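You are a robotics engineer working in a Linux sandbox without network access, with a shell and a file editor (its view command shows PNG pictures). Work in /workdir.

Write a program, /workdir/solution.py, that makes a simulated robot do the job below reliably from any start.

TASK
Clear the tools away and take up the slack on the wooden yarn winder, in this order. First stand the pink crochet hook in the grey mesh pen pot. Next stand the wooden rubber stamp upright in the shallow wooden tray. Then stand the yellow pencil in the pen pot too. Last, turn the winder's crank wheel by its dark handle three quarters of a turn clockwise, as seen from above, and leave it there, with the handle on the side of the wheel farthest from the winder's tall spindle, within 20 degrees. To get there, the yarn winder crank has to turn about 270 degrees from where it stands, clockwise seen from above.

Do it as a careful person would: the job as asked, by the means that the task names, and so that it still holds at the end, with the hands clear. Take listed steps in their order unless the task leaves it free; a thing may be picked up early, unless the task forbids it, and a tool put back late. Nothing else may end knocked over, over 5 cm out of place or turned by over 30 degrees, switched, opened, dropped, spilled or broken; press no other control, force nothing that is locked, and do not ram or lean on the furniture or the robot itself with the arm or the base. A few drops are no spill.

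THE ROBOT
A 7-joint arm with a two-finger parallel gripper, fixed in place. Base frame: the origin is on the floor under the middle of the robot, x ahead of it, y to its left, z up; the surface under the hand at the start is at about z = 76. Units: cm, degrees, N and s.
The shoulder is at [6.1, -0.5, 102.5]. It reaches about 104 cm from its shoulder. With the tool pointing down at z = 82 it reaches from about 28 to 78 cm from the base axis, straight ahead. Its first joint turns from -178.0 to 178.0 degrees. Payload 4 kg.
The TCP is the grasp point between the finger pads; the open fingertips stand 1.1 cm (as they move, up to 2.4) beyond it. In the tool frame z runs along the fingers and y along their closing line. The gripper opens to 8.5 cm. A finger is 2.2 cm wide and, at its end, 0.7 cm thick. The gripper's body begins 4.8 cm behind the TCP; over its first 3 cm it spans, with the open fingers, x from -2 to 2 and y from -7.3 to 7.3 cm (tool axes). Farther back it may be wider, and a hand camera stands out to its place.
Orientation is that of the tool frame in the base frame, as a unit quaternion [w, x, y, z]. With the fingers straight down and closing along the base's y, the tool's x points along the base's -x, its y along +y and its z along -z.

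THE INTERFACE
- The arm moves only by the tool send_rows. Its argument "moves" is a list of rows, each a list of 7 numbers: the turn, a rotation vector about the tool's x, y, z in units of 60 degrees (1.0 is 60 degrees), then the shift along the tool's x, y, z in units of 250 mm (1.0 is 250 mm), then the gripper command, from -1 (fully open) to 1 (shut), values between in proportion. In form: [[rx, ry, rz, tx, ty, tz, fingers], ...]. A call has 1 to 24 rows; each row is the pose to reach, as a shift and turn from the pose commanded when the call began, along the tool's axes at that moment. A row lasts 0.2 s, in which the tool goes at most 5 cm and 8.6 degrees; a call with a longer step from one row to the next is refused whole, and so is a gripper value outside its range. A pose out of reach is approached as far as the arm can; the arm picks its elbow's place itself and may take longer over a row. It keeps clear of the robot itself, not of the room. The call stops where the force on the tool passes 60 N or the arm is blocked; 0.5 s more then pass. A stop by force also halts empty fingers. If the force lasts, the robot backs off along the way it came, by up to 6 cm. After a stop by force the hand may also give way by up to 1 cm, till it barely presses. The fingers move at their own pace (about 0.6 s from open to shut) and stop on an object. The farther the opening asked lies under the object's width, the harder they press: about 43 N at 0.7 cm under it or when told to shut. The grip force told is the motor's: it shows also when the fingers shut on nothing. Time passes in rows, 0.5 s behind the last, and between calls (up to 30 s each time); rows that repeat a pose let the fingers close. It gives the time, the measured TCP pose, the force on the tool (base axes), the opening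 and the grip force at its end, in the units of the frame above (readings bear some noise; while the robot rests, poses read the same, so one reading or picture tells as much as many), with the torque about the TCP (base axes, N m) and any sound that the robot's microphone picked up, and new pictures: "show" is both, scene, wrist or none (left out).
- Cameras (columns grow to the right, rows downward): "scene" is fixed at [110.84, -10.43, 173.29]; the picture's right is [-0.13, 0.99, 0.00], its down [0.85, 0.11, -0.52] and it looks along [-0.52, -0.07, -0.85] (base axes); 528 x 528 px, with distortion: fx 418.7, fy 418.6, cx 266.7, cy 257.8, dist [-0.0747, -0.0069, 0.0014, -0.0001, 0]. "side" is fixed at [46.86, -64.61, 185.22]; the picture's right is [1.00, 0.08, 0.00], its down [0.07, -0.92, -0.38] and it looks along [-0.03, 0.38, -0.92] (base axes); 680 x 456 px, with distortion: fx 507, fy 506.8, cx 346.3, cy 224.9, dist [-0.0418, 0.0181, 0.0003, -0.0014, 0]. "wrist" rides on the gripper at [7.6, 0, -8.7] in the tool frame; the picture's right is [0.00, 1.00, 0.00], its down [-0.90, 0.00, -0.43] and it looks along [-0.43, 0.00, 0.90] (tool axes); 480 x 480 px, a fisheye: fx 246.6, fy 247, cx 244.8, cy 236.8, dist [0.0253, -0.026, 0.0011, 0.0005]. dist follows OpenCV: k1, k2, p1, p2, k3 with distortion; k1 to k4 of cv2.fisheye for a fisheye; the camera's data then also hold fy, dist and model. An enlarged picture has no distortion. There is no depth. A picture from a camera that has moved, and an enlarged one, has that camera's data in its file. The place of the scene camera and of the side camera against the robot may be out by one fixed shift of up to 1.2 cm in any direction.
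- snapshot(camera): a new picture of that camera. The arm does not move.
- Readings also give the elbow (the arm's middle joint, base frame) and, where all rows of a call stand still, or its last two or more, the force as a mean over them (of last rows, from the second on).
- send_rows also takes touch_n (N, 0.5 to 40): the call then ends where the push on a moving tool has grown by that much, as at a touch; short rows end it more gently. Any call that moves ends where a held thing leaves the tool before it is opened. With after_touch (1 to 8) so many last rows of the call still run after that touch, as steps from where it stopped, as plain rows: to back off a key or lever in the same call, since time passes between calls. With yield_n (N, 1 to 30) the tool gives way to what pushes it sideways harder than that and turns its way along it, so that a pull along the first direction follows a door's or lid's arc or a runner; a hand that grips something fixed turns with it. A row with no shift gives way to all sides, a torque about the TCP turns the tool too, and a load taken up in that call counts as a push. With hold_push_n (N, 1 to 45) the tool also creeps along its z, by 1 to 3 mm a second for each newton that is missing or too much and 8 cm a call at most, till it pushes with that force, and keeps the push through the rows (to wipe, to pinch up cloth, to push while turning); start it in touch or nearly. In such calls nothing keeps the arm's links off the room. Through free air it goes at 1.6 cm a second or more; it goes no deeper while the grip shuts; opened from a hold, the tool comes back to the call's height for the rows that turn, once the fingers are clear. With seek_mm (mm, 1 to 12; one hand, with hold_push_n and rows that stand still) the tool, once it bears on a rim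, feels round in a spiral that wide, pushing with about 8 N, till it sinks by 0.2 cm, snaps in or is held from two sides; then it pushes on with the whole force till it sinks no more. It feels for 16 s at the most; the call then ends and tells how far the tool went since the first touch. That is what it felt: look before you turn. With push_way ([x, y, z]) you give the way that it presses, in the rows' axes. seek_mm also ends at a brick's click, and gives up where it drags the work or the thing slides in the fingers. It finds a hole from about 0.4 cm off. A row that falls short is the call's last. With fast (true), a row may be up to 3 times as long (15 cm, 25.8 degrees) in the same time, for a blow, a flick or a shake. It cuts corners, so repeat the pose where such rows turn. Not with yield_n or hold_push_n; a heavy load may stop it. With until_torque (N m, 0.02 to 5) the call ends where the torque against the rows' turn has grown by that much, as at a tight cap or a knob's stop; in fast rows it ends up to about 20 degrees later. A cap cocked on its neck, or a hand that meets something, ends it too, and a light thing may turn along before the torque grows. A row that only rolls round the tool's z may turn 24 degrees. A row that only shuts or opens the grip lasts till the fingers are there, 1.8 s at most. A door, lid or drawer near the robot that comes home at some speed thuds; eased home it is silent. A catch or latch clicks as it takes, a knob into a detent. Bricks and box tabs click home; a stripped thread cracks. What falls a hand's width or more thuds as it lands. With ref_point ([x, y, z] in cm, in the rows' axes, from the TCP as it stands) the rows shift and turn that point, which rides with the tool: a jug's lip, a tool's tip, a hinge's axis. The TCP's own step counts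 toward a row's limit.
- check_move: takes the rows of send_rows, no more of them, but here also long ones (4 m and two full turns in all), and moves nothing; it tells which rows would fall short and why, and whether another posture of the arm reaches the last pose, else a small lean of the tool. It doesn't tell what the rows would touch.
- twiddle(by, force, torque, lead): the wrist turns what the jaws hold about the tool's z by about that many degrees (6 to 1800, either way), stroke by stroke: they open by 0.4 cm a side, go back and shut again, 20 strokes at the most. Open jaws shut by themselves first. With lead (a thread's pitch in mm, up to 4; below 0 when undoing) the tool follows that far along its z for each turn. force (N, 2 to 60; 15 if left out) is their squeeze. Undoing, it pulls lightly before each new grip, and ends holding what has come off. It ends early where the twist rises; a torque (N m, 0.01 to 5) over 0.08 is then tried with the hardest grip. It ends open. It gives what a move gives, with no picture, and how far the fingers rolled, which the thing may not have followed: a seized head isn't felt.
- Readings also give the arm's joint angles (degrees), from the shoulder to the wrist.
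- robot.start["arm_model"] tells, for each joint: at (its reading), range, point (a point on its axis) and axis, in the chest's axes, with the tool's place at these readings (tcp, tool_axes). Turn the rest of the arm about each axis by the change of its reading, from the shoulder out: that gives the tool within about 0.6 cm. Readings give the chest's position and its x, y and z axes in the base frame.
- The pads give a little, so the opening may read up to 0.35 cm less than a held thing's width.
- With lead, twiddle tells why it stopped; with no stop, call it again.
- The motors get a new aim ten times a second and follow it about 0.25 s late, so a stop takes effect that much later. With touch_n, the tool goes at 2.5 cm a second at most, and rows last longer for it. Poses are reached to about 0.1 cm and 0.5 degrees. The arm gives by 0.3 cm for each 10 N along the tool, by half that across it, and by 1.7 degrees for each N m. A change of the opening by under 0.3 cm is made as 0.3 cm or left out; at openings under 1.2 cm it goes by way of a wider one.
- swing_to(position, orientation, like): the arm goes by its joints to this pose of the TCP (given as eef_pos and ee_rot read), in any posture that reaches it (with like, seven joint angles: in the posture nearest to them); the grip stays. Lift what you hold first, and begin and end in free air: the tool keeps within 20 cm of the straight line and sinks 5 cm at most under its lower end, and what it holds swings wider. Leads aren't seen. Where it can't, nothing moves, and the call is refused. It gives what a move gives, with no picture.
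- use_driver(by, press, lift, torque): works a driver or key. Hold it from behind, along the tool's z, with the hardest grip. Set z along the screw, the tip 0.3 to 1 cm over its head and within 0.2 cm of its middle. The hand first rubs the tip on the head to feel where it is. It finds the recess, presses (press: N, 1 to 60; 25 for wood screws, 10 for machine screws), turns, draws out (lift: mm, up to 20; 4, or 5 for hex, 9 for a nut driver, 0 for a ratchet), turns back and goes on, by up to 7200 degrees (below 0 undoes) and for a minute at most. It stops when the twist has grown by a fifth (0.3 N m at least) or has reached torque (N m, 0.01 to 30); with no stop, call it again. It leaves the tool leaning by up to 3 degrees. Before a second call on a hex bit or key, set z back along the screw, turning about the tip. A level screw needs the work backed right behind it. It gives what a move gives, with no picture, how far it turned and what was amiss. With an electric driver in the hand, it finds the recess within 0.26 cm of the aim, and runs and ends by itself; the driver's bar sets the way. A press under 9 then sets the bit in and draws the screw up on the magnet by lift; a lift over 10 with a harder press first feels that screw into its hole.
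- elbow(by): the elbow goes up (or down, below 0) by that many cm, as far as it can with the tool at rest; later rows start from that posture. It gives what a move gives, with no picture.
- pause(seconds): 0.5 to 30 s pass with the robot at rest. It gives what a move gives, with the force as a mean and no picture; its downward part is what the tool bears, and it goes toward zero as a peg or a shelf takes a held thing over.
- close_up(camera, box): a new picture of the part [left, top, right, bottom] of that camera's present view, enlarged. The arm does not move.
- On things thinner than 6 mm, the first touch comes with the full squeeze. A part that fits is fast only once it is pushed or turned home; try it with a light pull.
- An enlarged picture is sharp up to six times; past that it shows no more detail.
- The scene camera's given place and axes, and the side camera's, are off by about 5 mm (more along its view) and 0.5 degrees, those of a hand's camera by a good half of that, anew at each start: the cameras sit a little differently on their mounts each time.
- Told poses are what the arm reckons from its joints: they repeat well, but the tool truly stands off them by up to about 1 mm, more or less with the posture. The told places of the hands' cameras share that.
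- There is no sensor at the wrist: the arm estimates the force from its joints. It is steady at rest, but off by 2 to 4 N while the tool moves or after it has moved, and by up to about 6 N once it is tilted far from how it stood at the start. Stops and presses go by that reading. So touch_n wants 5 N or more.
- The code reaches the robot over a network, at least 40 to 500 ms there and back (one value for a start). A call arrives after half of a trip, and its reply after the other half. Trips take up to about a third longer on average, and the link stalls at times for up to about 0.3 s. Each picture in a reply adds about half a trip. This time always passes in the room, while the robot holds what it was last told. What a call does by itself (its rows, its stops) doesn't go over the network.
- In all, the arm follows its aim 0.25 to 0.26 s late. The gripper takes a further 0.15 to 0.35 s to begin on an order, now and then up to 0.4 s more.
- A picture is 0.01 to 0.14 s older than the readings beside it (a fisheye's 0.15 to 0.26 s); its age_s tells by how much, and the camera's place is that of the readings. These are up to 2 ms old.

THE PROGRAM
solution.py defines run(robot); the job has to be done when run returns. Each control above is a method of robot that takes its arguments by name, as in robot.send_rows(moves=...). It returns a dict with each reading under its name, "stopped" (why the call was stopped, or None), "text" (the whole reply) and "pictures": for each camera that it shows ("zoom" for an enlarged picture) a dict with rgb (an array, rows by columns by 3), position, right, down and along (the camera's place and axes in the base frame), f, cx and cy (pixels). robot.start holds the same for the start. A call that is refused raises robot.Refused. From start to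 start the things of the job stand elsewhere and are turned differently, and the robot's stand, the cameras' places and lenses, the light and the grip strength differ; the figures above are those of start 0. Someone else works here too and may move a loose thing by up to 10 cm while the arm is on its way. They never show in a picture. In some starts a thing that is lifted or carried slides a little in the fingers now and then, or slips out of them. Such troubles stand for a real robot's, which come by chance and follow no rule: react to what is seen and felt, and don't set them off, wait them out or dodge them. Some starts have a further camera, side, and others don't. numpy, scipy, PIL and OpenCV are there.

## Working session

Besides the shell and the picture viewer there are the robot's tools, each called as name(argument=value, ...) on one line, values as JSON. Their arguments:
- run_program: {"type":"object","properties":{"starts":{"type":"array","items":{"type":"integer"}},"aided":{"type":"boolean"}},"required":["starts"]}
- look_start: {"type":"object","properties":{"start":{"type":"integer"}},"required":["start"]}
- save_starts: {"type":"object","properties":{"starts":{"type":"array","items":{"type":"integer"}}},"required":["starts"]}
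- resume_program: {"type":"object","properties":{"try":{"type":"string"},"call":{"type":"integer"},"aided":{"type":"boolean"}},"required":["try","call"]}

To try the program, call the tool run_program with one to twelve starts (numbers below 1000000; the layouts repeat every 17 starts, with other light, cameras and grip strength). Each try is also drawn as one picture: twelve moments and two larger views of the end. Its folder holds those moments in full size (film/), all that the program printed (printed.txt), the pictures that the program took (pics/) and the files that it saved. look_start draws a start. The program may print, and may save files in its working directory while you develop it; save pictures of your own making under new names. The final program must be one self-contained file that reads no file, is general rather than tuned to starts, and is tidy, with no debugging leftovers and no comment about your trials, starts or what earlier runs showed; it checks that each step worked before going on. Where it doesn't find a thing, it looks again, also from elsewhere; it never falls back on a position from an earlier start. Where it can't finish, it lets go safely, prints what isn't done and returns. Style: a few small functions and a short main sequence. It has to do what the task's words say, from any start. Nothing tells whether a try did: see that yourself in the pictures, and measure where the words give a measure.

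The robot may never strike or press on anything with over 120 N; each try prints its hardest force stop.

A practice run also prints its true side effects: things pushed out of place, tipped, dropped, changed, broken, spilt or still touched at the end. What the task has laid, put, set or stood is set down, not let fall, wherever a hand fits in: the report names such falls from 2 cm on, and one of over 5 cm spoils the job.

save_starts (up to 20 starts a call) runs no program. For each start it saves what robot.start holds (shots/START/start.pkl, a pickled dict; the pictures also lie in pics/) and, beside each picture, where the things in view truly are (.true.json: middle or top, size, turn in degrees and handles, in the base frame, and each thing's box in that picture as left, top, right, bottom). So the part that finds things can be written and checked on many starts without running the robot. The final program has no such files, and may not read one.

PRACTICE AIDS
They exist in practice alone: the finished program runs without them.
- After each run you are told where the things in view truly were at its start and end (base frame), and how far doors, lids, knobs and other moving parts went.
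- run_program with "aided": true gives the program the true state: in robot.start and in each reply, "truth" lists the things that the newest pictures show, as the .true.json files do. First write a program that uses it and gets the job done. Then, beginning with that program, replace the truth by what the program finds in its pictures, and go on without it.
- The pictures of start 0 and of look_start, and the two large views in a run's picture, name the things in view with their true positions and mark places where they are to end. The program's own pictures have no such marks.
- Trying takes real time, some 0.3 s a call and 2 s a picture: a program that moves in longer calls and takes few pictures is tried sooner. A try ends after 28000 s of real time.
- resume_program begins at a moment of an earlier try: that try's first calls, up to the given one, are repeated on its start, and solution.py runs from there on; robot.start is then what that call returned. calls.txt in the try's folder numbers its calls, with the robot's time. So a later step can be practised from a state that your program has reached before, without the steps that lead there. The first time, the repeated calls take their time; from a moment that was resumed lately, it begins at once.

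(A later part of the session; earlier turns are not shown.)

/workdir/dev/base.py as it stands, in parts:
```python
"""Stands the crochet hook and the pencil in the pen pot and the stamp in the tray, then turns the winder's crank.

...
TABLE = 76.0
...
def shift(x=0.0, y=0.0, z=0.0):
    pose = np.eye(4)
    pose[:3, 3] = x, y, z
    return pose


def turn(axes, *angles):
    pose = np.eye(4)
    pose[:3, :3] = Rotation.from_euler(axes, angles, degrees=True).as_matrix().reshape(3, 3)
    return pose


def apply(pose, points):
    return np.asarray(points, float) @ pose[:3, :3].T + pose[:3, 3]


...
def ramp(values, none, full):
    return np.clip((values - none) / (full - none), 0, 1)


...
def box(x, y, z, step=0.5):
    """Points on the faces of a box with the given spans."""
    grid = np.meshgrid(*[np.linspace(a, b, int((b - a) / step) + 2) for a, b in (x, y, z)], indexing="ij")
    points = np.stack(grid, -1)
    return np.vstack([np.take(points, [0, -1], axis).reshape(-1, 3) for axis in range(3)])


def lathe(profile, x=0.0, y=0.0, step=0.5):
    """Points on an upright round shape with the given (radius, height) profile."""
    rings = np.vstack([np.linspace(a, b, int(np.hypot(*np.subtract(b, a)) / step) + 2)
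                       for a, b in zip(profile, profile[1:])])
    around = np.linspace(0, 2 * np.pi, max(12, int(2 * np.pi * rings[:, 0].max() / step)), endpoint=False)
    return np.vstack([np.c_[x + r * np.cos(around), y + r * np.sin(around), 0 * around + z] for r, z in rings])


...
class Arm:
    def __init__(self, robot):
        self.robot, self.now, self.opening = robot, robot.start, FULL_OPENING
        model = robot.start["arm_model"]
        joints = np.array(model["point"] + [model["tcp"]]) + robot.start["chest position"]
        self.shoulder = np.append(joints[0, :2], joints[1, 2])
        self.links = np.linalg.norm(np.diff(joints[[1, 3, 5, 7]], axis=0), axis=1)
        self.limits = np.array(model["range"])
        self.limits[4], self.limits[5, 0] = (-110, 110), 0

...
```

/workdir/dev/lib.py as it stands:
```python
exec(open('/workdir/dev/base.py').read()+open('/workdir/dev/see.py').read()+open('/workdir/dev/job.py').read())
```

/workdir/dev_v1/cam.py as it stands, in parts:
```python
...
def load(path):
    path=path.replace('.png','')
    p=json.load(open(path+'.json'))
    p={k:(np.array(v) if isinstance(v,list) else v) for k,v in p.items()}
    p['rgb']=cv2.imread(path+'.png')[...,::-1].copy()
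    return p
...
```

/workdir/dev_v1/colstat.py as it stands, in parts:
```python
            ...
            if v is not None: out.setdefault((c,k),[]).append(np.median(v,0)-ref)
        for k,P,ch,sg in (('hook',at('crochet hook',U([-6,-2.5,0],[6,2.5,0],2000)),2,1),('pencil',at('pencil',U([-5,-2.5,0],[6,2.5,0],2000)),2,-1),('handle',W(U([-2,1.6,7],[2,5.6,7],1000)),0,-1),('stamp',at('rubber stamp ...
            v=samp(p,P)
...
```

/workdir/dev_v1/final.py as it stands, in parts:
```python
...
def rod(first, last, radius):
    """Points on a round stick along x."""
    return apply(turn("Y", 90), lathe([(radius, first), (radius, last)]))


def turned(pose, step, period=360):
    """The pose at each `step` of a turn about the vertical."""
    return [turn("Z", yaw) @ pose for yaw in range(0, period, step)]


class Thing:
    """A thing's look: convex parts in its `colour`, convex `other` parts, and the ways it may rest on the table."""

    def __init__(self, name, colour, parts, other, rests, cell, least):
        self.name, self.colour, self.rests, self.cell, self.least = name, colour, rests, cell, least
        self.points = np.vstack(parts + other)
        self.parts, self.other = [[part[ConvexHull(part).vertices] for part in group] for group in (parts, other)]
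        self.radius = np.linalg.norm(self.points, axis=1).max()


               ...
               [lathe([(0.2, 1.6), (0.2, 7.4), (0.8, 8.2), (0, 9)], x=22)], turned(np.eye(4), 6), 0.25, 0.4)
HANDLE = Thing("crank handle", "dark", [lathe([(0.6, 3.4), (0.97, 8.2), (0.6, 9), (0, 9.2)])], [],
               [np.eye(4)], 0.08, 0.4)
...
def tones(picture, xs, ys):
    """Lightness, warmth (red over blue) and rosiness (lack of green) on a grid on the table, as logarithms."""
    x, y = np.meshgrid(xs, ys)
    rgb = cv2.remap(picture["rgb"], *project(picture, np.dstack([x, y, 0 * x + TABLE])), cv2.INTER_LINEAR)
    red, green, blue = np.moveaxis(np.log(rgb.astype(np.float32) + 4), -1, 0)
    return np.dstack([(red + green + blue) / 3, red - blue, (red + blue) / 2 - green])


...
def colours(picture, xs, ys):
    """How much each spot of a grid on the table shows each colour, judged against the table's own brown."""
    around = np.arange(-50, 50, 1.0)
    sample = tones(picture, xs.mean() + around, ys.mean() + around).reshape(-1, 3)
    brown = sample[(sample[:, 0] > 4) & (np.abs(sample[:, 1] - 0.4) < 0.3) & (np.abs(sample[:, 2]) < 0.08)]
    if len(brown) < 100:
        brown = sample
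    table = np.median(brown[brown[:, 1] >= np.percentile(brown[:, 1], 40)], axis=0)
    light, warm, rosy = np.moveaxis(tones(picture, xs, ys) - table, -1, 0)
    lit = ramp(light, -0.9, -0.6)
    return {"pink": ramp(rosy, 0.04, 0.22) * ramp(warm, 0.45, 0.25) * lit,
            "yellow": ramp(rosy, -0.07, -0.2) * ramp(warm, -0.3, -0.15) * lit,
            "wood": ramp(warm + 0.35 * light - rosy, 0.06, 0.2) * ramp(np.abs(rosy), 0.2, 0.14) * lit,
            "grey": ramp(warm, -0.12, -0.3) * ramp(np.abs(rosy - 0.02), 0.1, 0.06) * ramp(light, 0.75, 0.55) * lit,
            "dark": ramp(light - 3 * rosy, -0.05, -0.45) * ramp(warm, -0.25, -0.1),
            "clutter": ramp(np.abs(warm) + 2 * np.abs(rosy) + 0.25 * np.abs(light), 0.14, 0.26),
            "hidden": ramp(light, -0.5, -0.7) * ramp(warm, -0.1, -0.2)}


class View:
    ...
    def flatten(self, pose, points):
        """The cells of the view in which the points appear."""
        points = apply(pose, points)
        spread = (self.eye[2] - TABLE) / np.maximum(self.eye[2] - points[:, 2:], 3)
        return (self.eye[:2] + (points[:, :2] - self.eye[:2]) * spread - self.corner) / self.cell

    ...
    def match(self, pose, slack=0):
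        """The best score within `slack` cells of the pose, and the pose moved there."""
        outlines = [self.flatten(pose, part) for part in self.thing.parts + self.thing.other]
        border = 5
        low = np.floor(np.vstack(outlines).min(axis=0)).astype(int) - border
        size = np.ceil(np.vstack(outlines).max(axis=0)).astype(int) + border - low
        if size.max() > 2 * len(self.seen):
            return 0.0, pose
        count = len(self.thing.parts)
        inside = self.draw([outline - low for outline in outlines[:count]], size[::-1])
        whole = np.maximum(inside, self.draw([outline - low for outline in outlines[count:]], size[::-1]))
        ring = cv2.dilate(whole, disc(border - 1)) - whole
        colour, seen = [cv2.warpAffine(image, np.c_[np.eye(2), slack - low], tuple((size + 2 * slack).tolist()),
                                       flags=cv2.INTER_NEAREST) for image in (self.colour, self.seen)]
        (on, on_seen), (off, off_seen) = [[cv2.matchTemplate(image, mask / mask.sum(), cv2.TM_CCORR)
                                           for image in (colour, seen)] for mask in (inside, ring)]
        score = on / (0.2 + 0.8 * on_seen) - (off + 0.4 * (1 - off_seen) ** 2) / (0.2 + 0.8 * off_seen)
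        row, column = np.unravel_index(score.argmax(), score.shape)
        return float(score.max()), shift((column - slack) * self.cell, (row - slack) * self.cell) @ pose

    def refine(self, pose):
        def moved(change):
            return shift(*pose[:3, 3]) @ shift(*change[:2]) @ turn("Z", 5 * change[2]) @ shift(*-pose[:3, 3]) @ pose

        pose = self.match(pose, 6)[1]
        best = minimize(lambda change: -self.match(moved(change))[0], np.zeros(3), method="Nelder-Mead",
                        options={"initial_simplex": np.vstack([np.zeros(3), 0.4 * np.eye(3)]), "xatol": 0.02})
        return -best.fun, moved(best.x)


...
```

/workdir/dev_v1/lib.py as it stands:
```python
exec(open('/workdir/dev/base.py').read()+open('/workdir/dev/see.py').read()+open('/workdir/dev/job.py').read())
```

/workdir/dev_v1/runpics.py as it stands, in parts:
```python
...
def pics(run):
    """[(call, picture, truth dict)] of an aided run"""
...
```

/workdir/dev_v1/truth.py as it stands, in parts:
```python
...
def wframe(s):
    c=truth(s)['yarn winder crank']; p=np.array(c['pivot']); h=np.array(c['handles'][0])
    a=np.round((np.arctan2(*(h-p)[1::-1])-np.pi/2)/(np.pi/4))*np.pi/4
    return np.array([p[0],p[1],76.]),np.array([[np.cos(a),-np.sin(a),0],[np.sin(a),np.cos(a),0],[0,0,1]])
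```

```bash
cd /workdir; cat > dev/see.py <<'EOF'


# ---------------------------------------------------------------- the things

def rod(first, last, radius):
    """Points on a round stick along x."""
    return apply(turn("Y", 90), lathe([(radius, first), (radius, last)]))


def turned(pose, step, period=360):
    """The pose at each `step` of a turn about the vertical."""
    return [turn("Z", yaw) @ pose for yaw in range(0, period, step)]


class Thing:
    """A thing's look: convex parts in its `colour`, convex `other` parts, and the ways it may rest on the table."""

    def __init__(self, name, colour, parts, other, rests, cell=0.15, least=0.4):
        self.name, self.colour, self.rests, self.cell, self.least = name, colour, rests, cell, least
        self.points = np.vstack(parts + other)
        self.parts, self.other = [[part[ConvexHull(part).vertices] for part in group] for group in (parts, other)]
        self.radius = np.linalg.norm(self.points, axis=1).max()


BALL = 2.35
HOOK = Thing("crochet hook", "pink", [rod(-7.5, 7.5, 0.3)], [], turned(shift(z=0.3), 4, 180), least=0.3)
PENCIL = Thing("pencil", "yellow", [rod(-6.8, 6.8, 0.4)], [rod(-8.6, 8.6, 0.4)], turned(shift(z=0.4), 4, 180),
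               least=0.3)
STAMP = Thing("rubber stamp", "wood",
              [lathe([(1.4 * np.sin(angle), BALL - 1.45 * np.cos(angle)) for angle in np.linspace(0.4, np.pi, 7)]),
               lathe([(0.7, -1.7), (0.7, 1.2)]), box((-3, 3), (-1.4, 1.4), (-3.4, -1.7))],
              [box((-2.9, 2.9), (-1.3, 1.3), (-3.8, -3.4))],
              turned(shift(z=3.8), 15, 180) + turned(shift(z=1.4) @ turn("X", 90), 15)
              + turned(shift(z=2.25) @ turn("Y", 111), 15))
POT = Thing("pen pot", "grey",
            [lathe([(0, 0), (4, 0), (4, 0.8)])]
            + [apply(pose, box((3.6, 3.95), (-0.7, 0.7), (9.3, 9.8))) for pose in turned(np.eye(4), 20)],
            [lathe([(4, 0), (4, 9.8)])], [np.eye(4)])
TRAY = Thing("tray", "wood", [box((-13, 13), (-8.5, 8.5), (0, 3))], [], turned(np.eye(4), 6, 180), cell=0.3)
WINDER = Thing("yarn winder", "wood",
               [box((-6.7, 23.3), (-4, 4), (0, 1.6)), lathe([(4.6, 2.2), (4.6, 3.4), (0, 3.4)]),
                lathe([(4.2, 3.3), (4.2, 3.8), (0, 3.8)], x=12), lathe([(1.9, 3.8), (1.5, 12.5), (0, 12.5)], x=12)],
               [lathe([(0.2, 1.6), (0.2, 7.4), (0.8, 8.2), (0, 9)], x=22)], turned(np.eye(4), 6), cell=0.25)
HANDLE = Thing("crank handle", "dark", [lathe([(0.6, 3.4), (0.97, 8.2), (0.6, 9), (0, 9.2)])], [], [], cell=0.12)
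GIFT = Thing("gift box", "red", [box((-6.7, 6.7), (-6.7, 6.7), (0, 8.2))], [], turned(np.eye(4), 10, 90), cell=0.3)
TRAY.points = TRAY.points[(np.abs(TRAY.points[:, :2]) > (12, 7.5)).any(axis=1) | (TRAY.points[:, 2] == 0)]


# ---------------------------------------------------------------- seeing

def project(picture, points):
    axes = np.array([picture["right"], picture["down"], picture["along"]])
    x, y, z = np.moveaxis((points - picture["position"]) @ axes.T, -1, 0)
    across = np.hypot(x, y) + 1e-9
    angle = np.minimum(np.arctan2(across, z), 1.3)
    k = picture["dist"]
    if picture["model"] == "fisheye":
        radius = angle * np.polyval([k[3], k[2], k[1], k[0], 1], angle ** 2)
    else:
        radius = np.tan(angle) * np.polyval([k[4], k[1], k[0], 1], np.minimum(np.tan(angle) ** 2, 1))
    return np.float32([picture["cx"] + picture["f"] * radius * x / across,
                       picture["cy"] + picture["fy"] * radius * y / across])


def draw(outlines, shape):
    mask = np.zeros(shape, np.uint8)
    for outline in outlines:
        cv2.fillConvexPoly(mask, cv2.convexHull(np.ascontiguousarray(outline * 16, np.int32)), 255, cv2.LINE_AA, 4)
    return np.float32(mask) / 255


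def disc(radius):
    return cv2.getStructuringElement(cv2.MORPH_ELLIPSE, (2 * round(radius) + 1,) * 2)


def tones(picture, xs, ys):
    """Lightness, warmth (red over blue) and rosiness (lack of green) on a grid on the table, as logarithms."""
    x, y = np.meshgrid(xs, ys)
    rgb = cv2.remap(picture["rgb"], *project(picture, np.dstack([x, y, 0 * x + TABLE])), cv2.INTER_LINEAR)
    red, green, blue = np.moveaxis(np.log(rgb.astype(np.float32) + 4), -1, 0)
    return np.dstack([(red + green + blue) / 3, red - blue, (red + blue) / 2 - green])


def colours(picture, xs, ys):
    """How much each spot of a grid on the table shows each colour, judged against the table's own brown."""
    around = np.arange(-50, 50, 1.0)
    sample = tones(picture, xs.mean() + around, ys.mean() + around).reshape(-1, 3)
    brown = sample[(sample[:, 0] > 4) & (np.abs(sample[:, 1] - 0.4) < 0.3) & (np.abs(sample[:, 2]) < 0.08)]
    if len(brown) < 100:
        brown = sample
    table = np.median(brown[brown[:, 1] >= np.percentile(brown[:, 1], 40)], axis=0)
    light, warm, rosy = np.moveaxis(tones(picture, xs, ys) - table, -1, 0)
    lit = ramp(light, -0.9, -0.6)
    return {"pink": ramp(rosy, 0.04, 0.22) * ramp(warm, 0.45, 0.25) * lit,
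            "red": ramp(rosy, 0.15, 0.3) * ramp(warm, 0.25, 0.45),
            "yellow": ramp(rosy, -0.07, -0.2) * ramp(warm, -0.3, -0.15) * lit,
            "wood": ramp(warm + 0.35 * light - rosy, 0.06, 0.2) * ramp(np.abs(rosy), 0.2, 0.14) * lit,
            "grey": ramp(warm, -0.12, -0.3) * ramp(np.abs(rosy - 0.02), 0.1, 0.06) * ramp(light, 0.75, 0.55) * lit,
            "dark": ramp(light - 3 * rosy, -0.05, -0.45) * ramp(warm, -0.25, -0.1),
            "clutter": ramp(np.abs(warm) + 2 * np.abs(rosy) + 0.25 * np.abs(light), 0.14, 0.26),
            "hidden": ramp(light, -0.5, -0.7) * ramp(warm, -0.1, -0.2)}


def edges(image):
    """The direction of an image's edges as two layers, with the angle doubled; of length near 1 at distinct edges."""
    dy, dx = np.gradient(np.atleast_3d(cv2.GaussianBlur(image, (0, 0), 0.8)), axis=(0, 1))
    strength = (dx ** 2 + dy ** 2).sum(axis=2) + 0.015 ** 2
    return [(dx ** 2 - dy ** 2).sum(axis=2) / strength, (2 * dx * dy).sum(axis=2) / strength]


def edge_score(layers, whole, ball):
    """How well the edge layers follow both the ball's outline and the rest of the whole outline."""
    template, near = edges(0.04 * (whole + ball)), cv2.dilate(ball, disc(3))
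    weights = [part / (np.hypot(*template) * part).sum() for part in (near, 1 - near)]
    first, second = [sum(cv2.matchTemplate(layer, line * weight, cv2.TM_CCORR) for layer, line in zip(layers, template))
                     for weight in weights]
    return 1.5 * np.sqrt(first.clip(0) * second.clip(0))


class View:
    """A picture laid flat on the table around a spot, for matching one thing's outline against it.

    The match goes by colour. In close pictures of the stamp it goes by edges too, as the tray is of the same wood.
    """

    def __init__(self, picture, thing, centre, reach, covers=()):
        self.thing, self.eye = thing, np.asarray(picture["position"])
        close = self.eye[2] < TABLE + 60
        self.cell, self.corner = thing.cell * (1 if close else 2), np.asarray(centre[:2]) - reach
        xs, ys = self.corner[:, None] + np.arange(0, 2 * reach, self.cell)
        found = colours(picture, xs, ys)
        seen = 1 - found["hidden"]
        for cover, pose in covers:
            outline = draw([self.flatten(pose, part) for part in cover.parts], seen.shape)
            seen = seen * (1 - cv2.dilate(outline, disc(0.3 / self.cell)))
        layers = [found[thing.colour], 1]
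        if close and thing is STAMP:
            layers += [layer - cv2.GaussianBlur(layer, (0, 0), 5) for layer in edges(tones(picture, xs, ys))]
        self.layers = [np.float32(layer * seen) for layer in layers]

    def flatten(self, pose, points):
        """The cells of the view in which the points appear."""
        points = apply(pose, points)
        spread = (self.eye[2] - TABLE) / np.maximum(self.eye[2] - points[:, 2:], 3)
        return (self.eye[:2] + (points[:, :2] - self.eye[:2]) * spread - self.corner) / self.cell

    def match(self, pose, slack=0):
        """The best score within `slack` cells of the pose, and the pose moved there."""
        outlines = [self.flatten(pose, part) for part in self.thing.parts + self.thing.other]
        low = np.floor(np.vstack(outlines).min(axis=0)).astype(int) - 5
        size = np.ceil(np.vstack(outlines).max(axis=0)).astype(int) + 5 - low
        if size.max() > 2 * len(self.layers[0]):
            return 0.0, pose
        outlines, count = [outline - low for outline in outlines], len(self.thing.parts)
        inside = draw(outlines[:count], size[::-1])
        whole = np.maximum(inside, draw(outlines[count:], size[::-1]))
        ring = cv2.dilate(whole, disc(4)) - whole
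        colour, seen, *lines = [cv2.warpAffine(layer, np.c_[np.eye(2), slack - low], (size + 2 * slack).tolist(),
                                               flags=cv2.INTER_NEAREST) for layer in self.layers]
        (on, on_seen), (off, off_seen) = [[cv2.matchTemplate(layer, mask / mask.sum(), cv2.TM_CCORR)
                                           for layer in (colour, seen)] for mask in (inside, ring)]
        score = on / (0.2 + 0.8 * on_seen) - (off + 0.4 * (1 - off_seen) ** 2) / (0.2 + 0.8 * off_seen)
        if lines:
            score = (score.clip(0) * (1 - off) + edge_score(lines, whole, draw(outlines[:1], size[::-1])) * (1 + off)) / 2
        row, column = np.unravel_index(score.argmax(), score.shape)
        return float(score.max()), shift((column - slack) * self.cell, (row - slack) * self.cell) @ pose

    def refine(self, pose):
        """The best score near the pose, and the pose that has it."""
        def moved(change):
            return shift(*pose[:3, 3]) @ shift(*change[:2]) @ turn("Z", 5 * change[2]) @ shift(*-pose[:3, 3]) @ pose

        pose = self.match(pose, 6)[1]
        best = minimize(lambda change: -self.match(moved(change))[0], np.zeros(3), method="Nelder-Mead",
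                        options={"initial_simplex": np.vstack([np.zeros(3), 0.4 * np.eye(3)]), "xatol": 0.02})
        return -best.fun, moved(best.x)


def search(picture, thing, centre, reach, covers=()):
    """The best score for the thing within `reach` of `centre`, and the pose that has it."""
    view = View(picture, thing, centre, reach + 2 * thing.radius, covers)
    tiles = int(np.ceil(reach / max((view.eye[2] - TABLE) / 10, thing.radius / 2)))
    offsets = (np.arange(tiles) * 2 + 1 - tiles) * reach / tiles
    window = int(2 * (reach / tiles + thing.radius) / view.cell)
    amount = cv2.boxFilter(np.float32(view.layers[0] > 0.5), -1, (window, window), normalize=False) * view.cell ** 2
    found = []
    for x, y in itertools.product(centre[0] + offsets, centre[1] + offsets):
        column, row = np.int32(([x, y] - view.corner) / view.cell)
        if amount[row, column] > thing.radius / 5:
            found += [view.match(shift(x, y, TABLE) @ rest, int(reach / tiles / view.cell) + 2) for rest in thing.rests]
    found.sort(key=lambda match: -match[0])
    return max((view.refine(pose) for _, pose in found[:6]), key=lambda match: match[0], default=(0, None))
EOF
cat > dev/t_edge.py <<'EOF'
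import sys,time; sys.path.insert(0,'dev')
from lib import *; from runpics import pics; from cam import load; from truth import wframe
from multiprocessing import Pool
cv2.setNumThreads(1)
def one(a):
    run,n,f,T=a; p=load(f); s=T['rubber stamp']; out=f'{run} {n:3d} tilt {s["tilt"]:3d} z {s["centre"][2]} d {np.hypot(*(p["position"]-s["centre"])[:2]):2.0f}'
    o,R=wframe(int(run.split('start')[1])%17); W=np.eye(4); W[:3,:3]=R; W[:3,3]=o; t=time.time()
    sc,P=search(p,STAMP,s['centre'],15,[(WINDER,W)]); t=time.time()-t
    if P is None: return out+' none'
    out+=f' | {sc:.2f} err {np.hypot(*(P[:2,3]-s["centre"][:2])):.1f} tilt {np.degrees(np.arccos(np.clip(P[2,2],-1,1))):.0f} {t:.0f}s'
    return out+' false %.2f'%search(p,STAMP,s['centre'],15,[(WINDER,W),(STAMP,P)])[0]
J=[]
for run in sys.argv[1:]:
    k={}
    for n,f,T in pics(run):
        s=T.get('rubber stamp')
        if s and 'wrist' in f and s['centre'][2]<81 and np.hypot(*(load(f)['position']-s['centre'])[:2])<14:
            key=tuple(s['centre']); k[key]=k.get(key,0)+1
            if k[key]<4: J.append((run,n,f,T))
with Pool(2) as P:
    for l in P.imap(one,J): print(l,flush=True)
EOF
OMP_NUM_THREADS=1 python3 dev/t_edge.py 007_start9 008_start0 008_start2 008_start4 008_start9
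```

```text
007_start9  18 tilt   0 z 79.8 d  6 none
007_start9  32 tilt   0 z 79.8 d  2 | 0.82 err 0.3 tilt 0 4s false 0.00
007_start9  35 tilt   0 z 79.8 d  1 | 0.83 err 0.2 tilt 0 4s false 0.00
007_start9  51 tilt   0 z 80.2 d  7 | 0.48 err 0.4 tilt 0 8s false 0.25
008_start0  32 tilt   0 z 79.8 d 11 | 0.76 err 0.2 tilt 0 4s false 0.00
008_start0  34 tilt   0 z 79.8 d  2 | 0.78 err 0.2 tilt 0 4s false 0.11
008_start0  38 tilt   0 z 79.8 d  2 | 0.76 err 0.1 tilt 0 7s false 0.30
008_start0  53 tilt   0 z 80.2 d  7 | 0.50 err 0.2 tilt 0 8s false 0.27
008_start2  33 tilt   0 z 79.8 d 12 | 0.63 err 0.3 tilt 0 5s false 0.17
008_start2  35 tilt   0 z 79.8 d  1 | 0.77 err 0.2 tilt 0 5s false 0.15
008_start2  39 tilt   0 z 79.8 d  1 | 0.82 err 0.2 tilt 0 5s false 0.12
008_start2  70 tilt   0 z 79.8 d 13 | 0.65 err 0.4 tilt 0 4s false 0.00
008_start2  72 tilt   0 z 79.8 d  0 | 0.77 err 0.4 tilt 0 5s false 0.15
008_start2  76 tilt   0 z 79.8 d  2 | 0.81 err 0.2 tilt 0 5s false 0.12
008_start2  87 tilt  90 z 77.8 d  1 | 0.49 err 0.3 tilt 90 8s false 0.28
008_start2  91 tilt  90 z 77.8 d  1 | 0.50 err 0.4 tilt 90 8s false 0.26
008_start2 118 tilt  90 z 77.8 d  1 | 0.50 err 0.3 tilt 90 9s false 0.24
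008_start4  29 tilt   0 z 79.8 d  9 | 0.56 err 0.2 tilt 0 4s false 0.00
008_start4  31 tilt   0 z 79.8 d  7 | 0.58 err 0.2 tilt 0 4s false 0.00
008_start4  35 tilt   0 z 79.8 d  1 | 0.75 err 0.2 tilt 0 4s false 0.00
008_start4  67 tilt   0 z 79.8 d  9 | 0.60 err 0.2 tilt 0 4s false 0.00
008_start4  69 tilt   0 z 79.8 d  7 | 0.61 err 0.1 tilt 0 4s false 0.00
008_start4  73 tilt   0 z 79.8 d  1 | 0.74 err 0.2 tilt 0 4s false 0.00
008_start4  88 tilt 110 z 78.3 d 12 | 0.36 err 1.5 tilt 0 6s false 0.23
008_start4  92 tilt 110 z 78.3 d  2 | 0.74 err 0.2 tilt 111 6s false 0.20
008_start4  95 tilt 110 z 78.3 d  2 | 0.71 err 0.1 tilt 111 6s false 0.18
008_start4 104 tilt 110 z 78.3 d  0 | 0.74 err 0.2 tilt 111 6s false 0.22
008_start4 108 tilt 110 z 78.3 d  2 | 0.75 err 0.3 tilt 111 6s false 0.22
008_start4 118 tilt 110 z 78.3 d  0 | 0.73 err 0.2 tilt 111 6s false 0.21
008_start9  18 tilt   0 z 79.8 d  4 none
008_start9  32 tilt   0 z 79.8 d  2 | 0.82 err 0.3 tilt 0 4s false 0.00
008_start9  36 tilt   0 z 79.8 d  2 | 0.82 err 0.2 tilt 0 4s false 0.00
008_start9  53 tilt   0 z 80.2 d  6 | 0.50 err 0.3 tilt 0 9s false 0.25
008_start9  81 tilt   0 z 80.2 d 13 | 0.48 err 0.2 tilt 0 10s false 0.22
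008_start9 109 tilt   0 z 80.2 d 13 | 0.48 err 0.3 tilt 0 9s false 0.21
```

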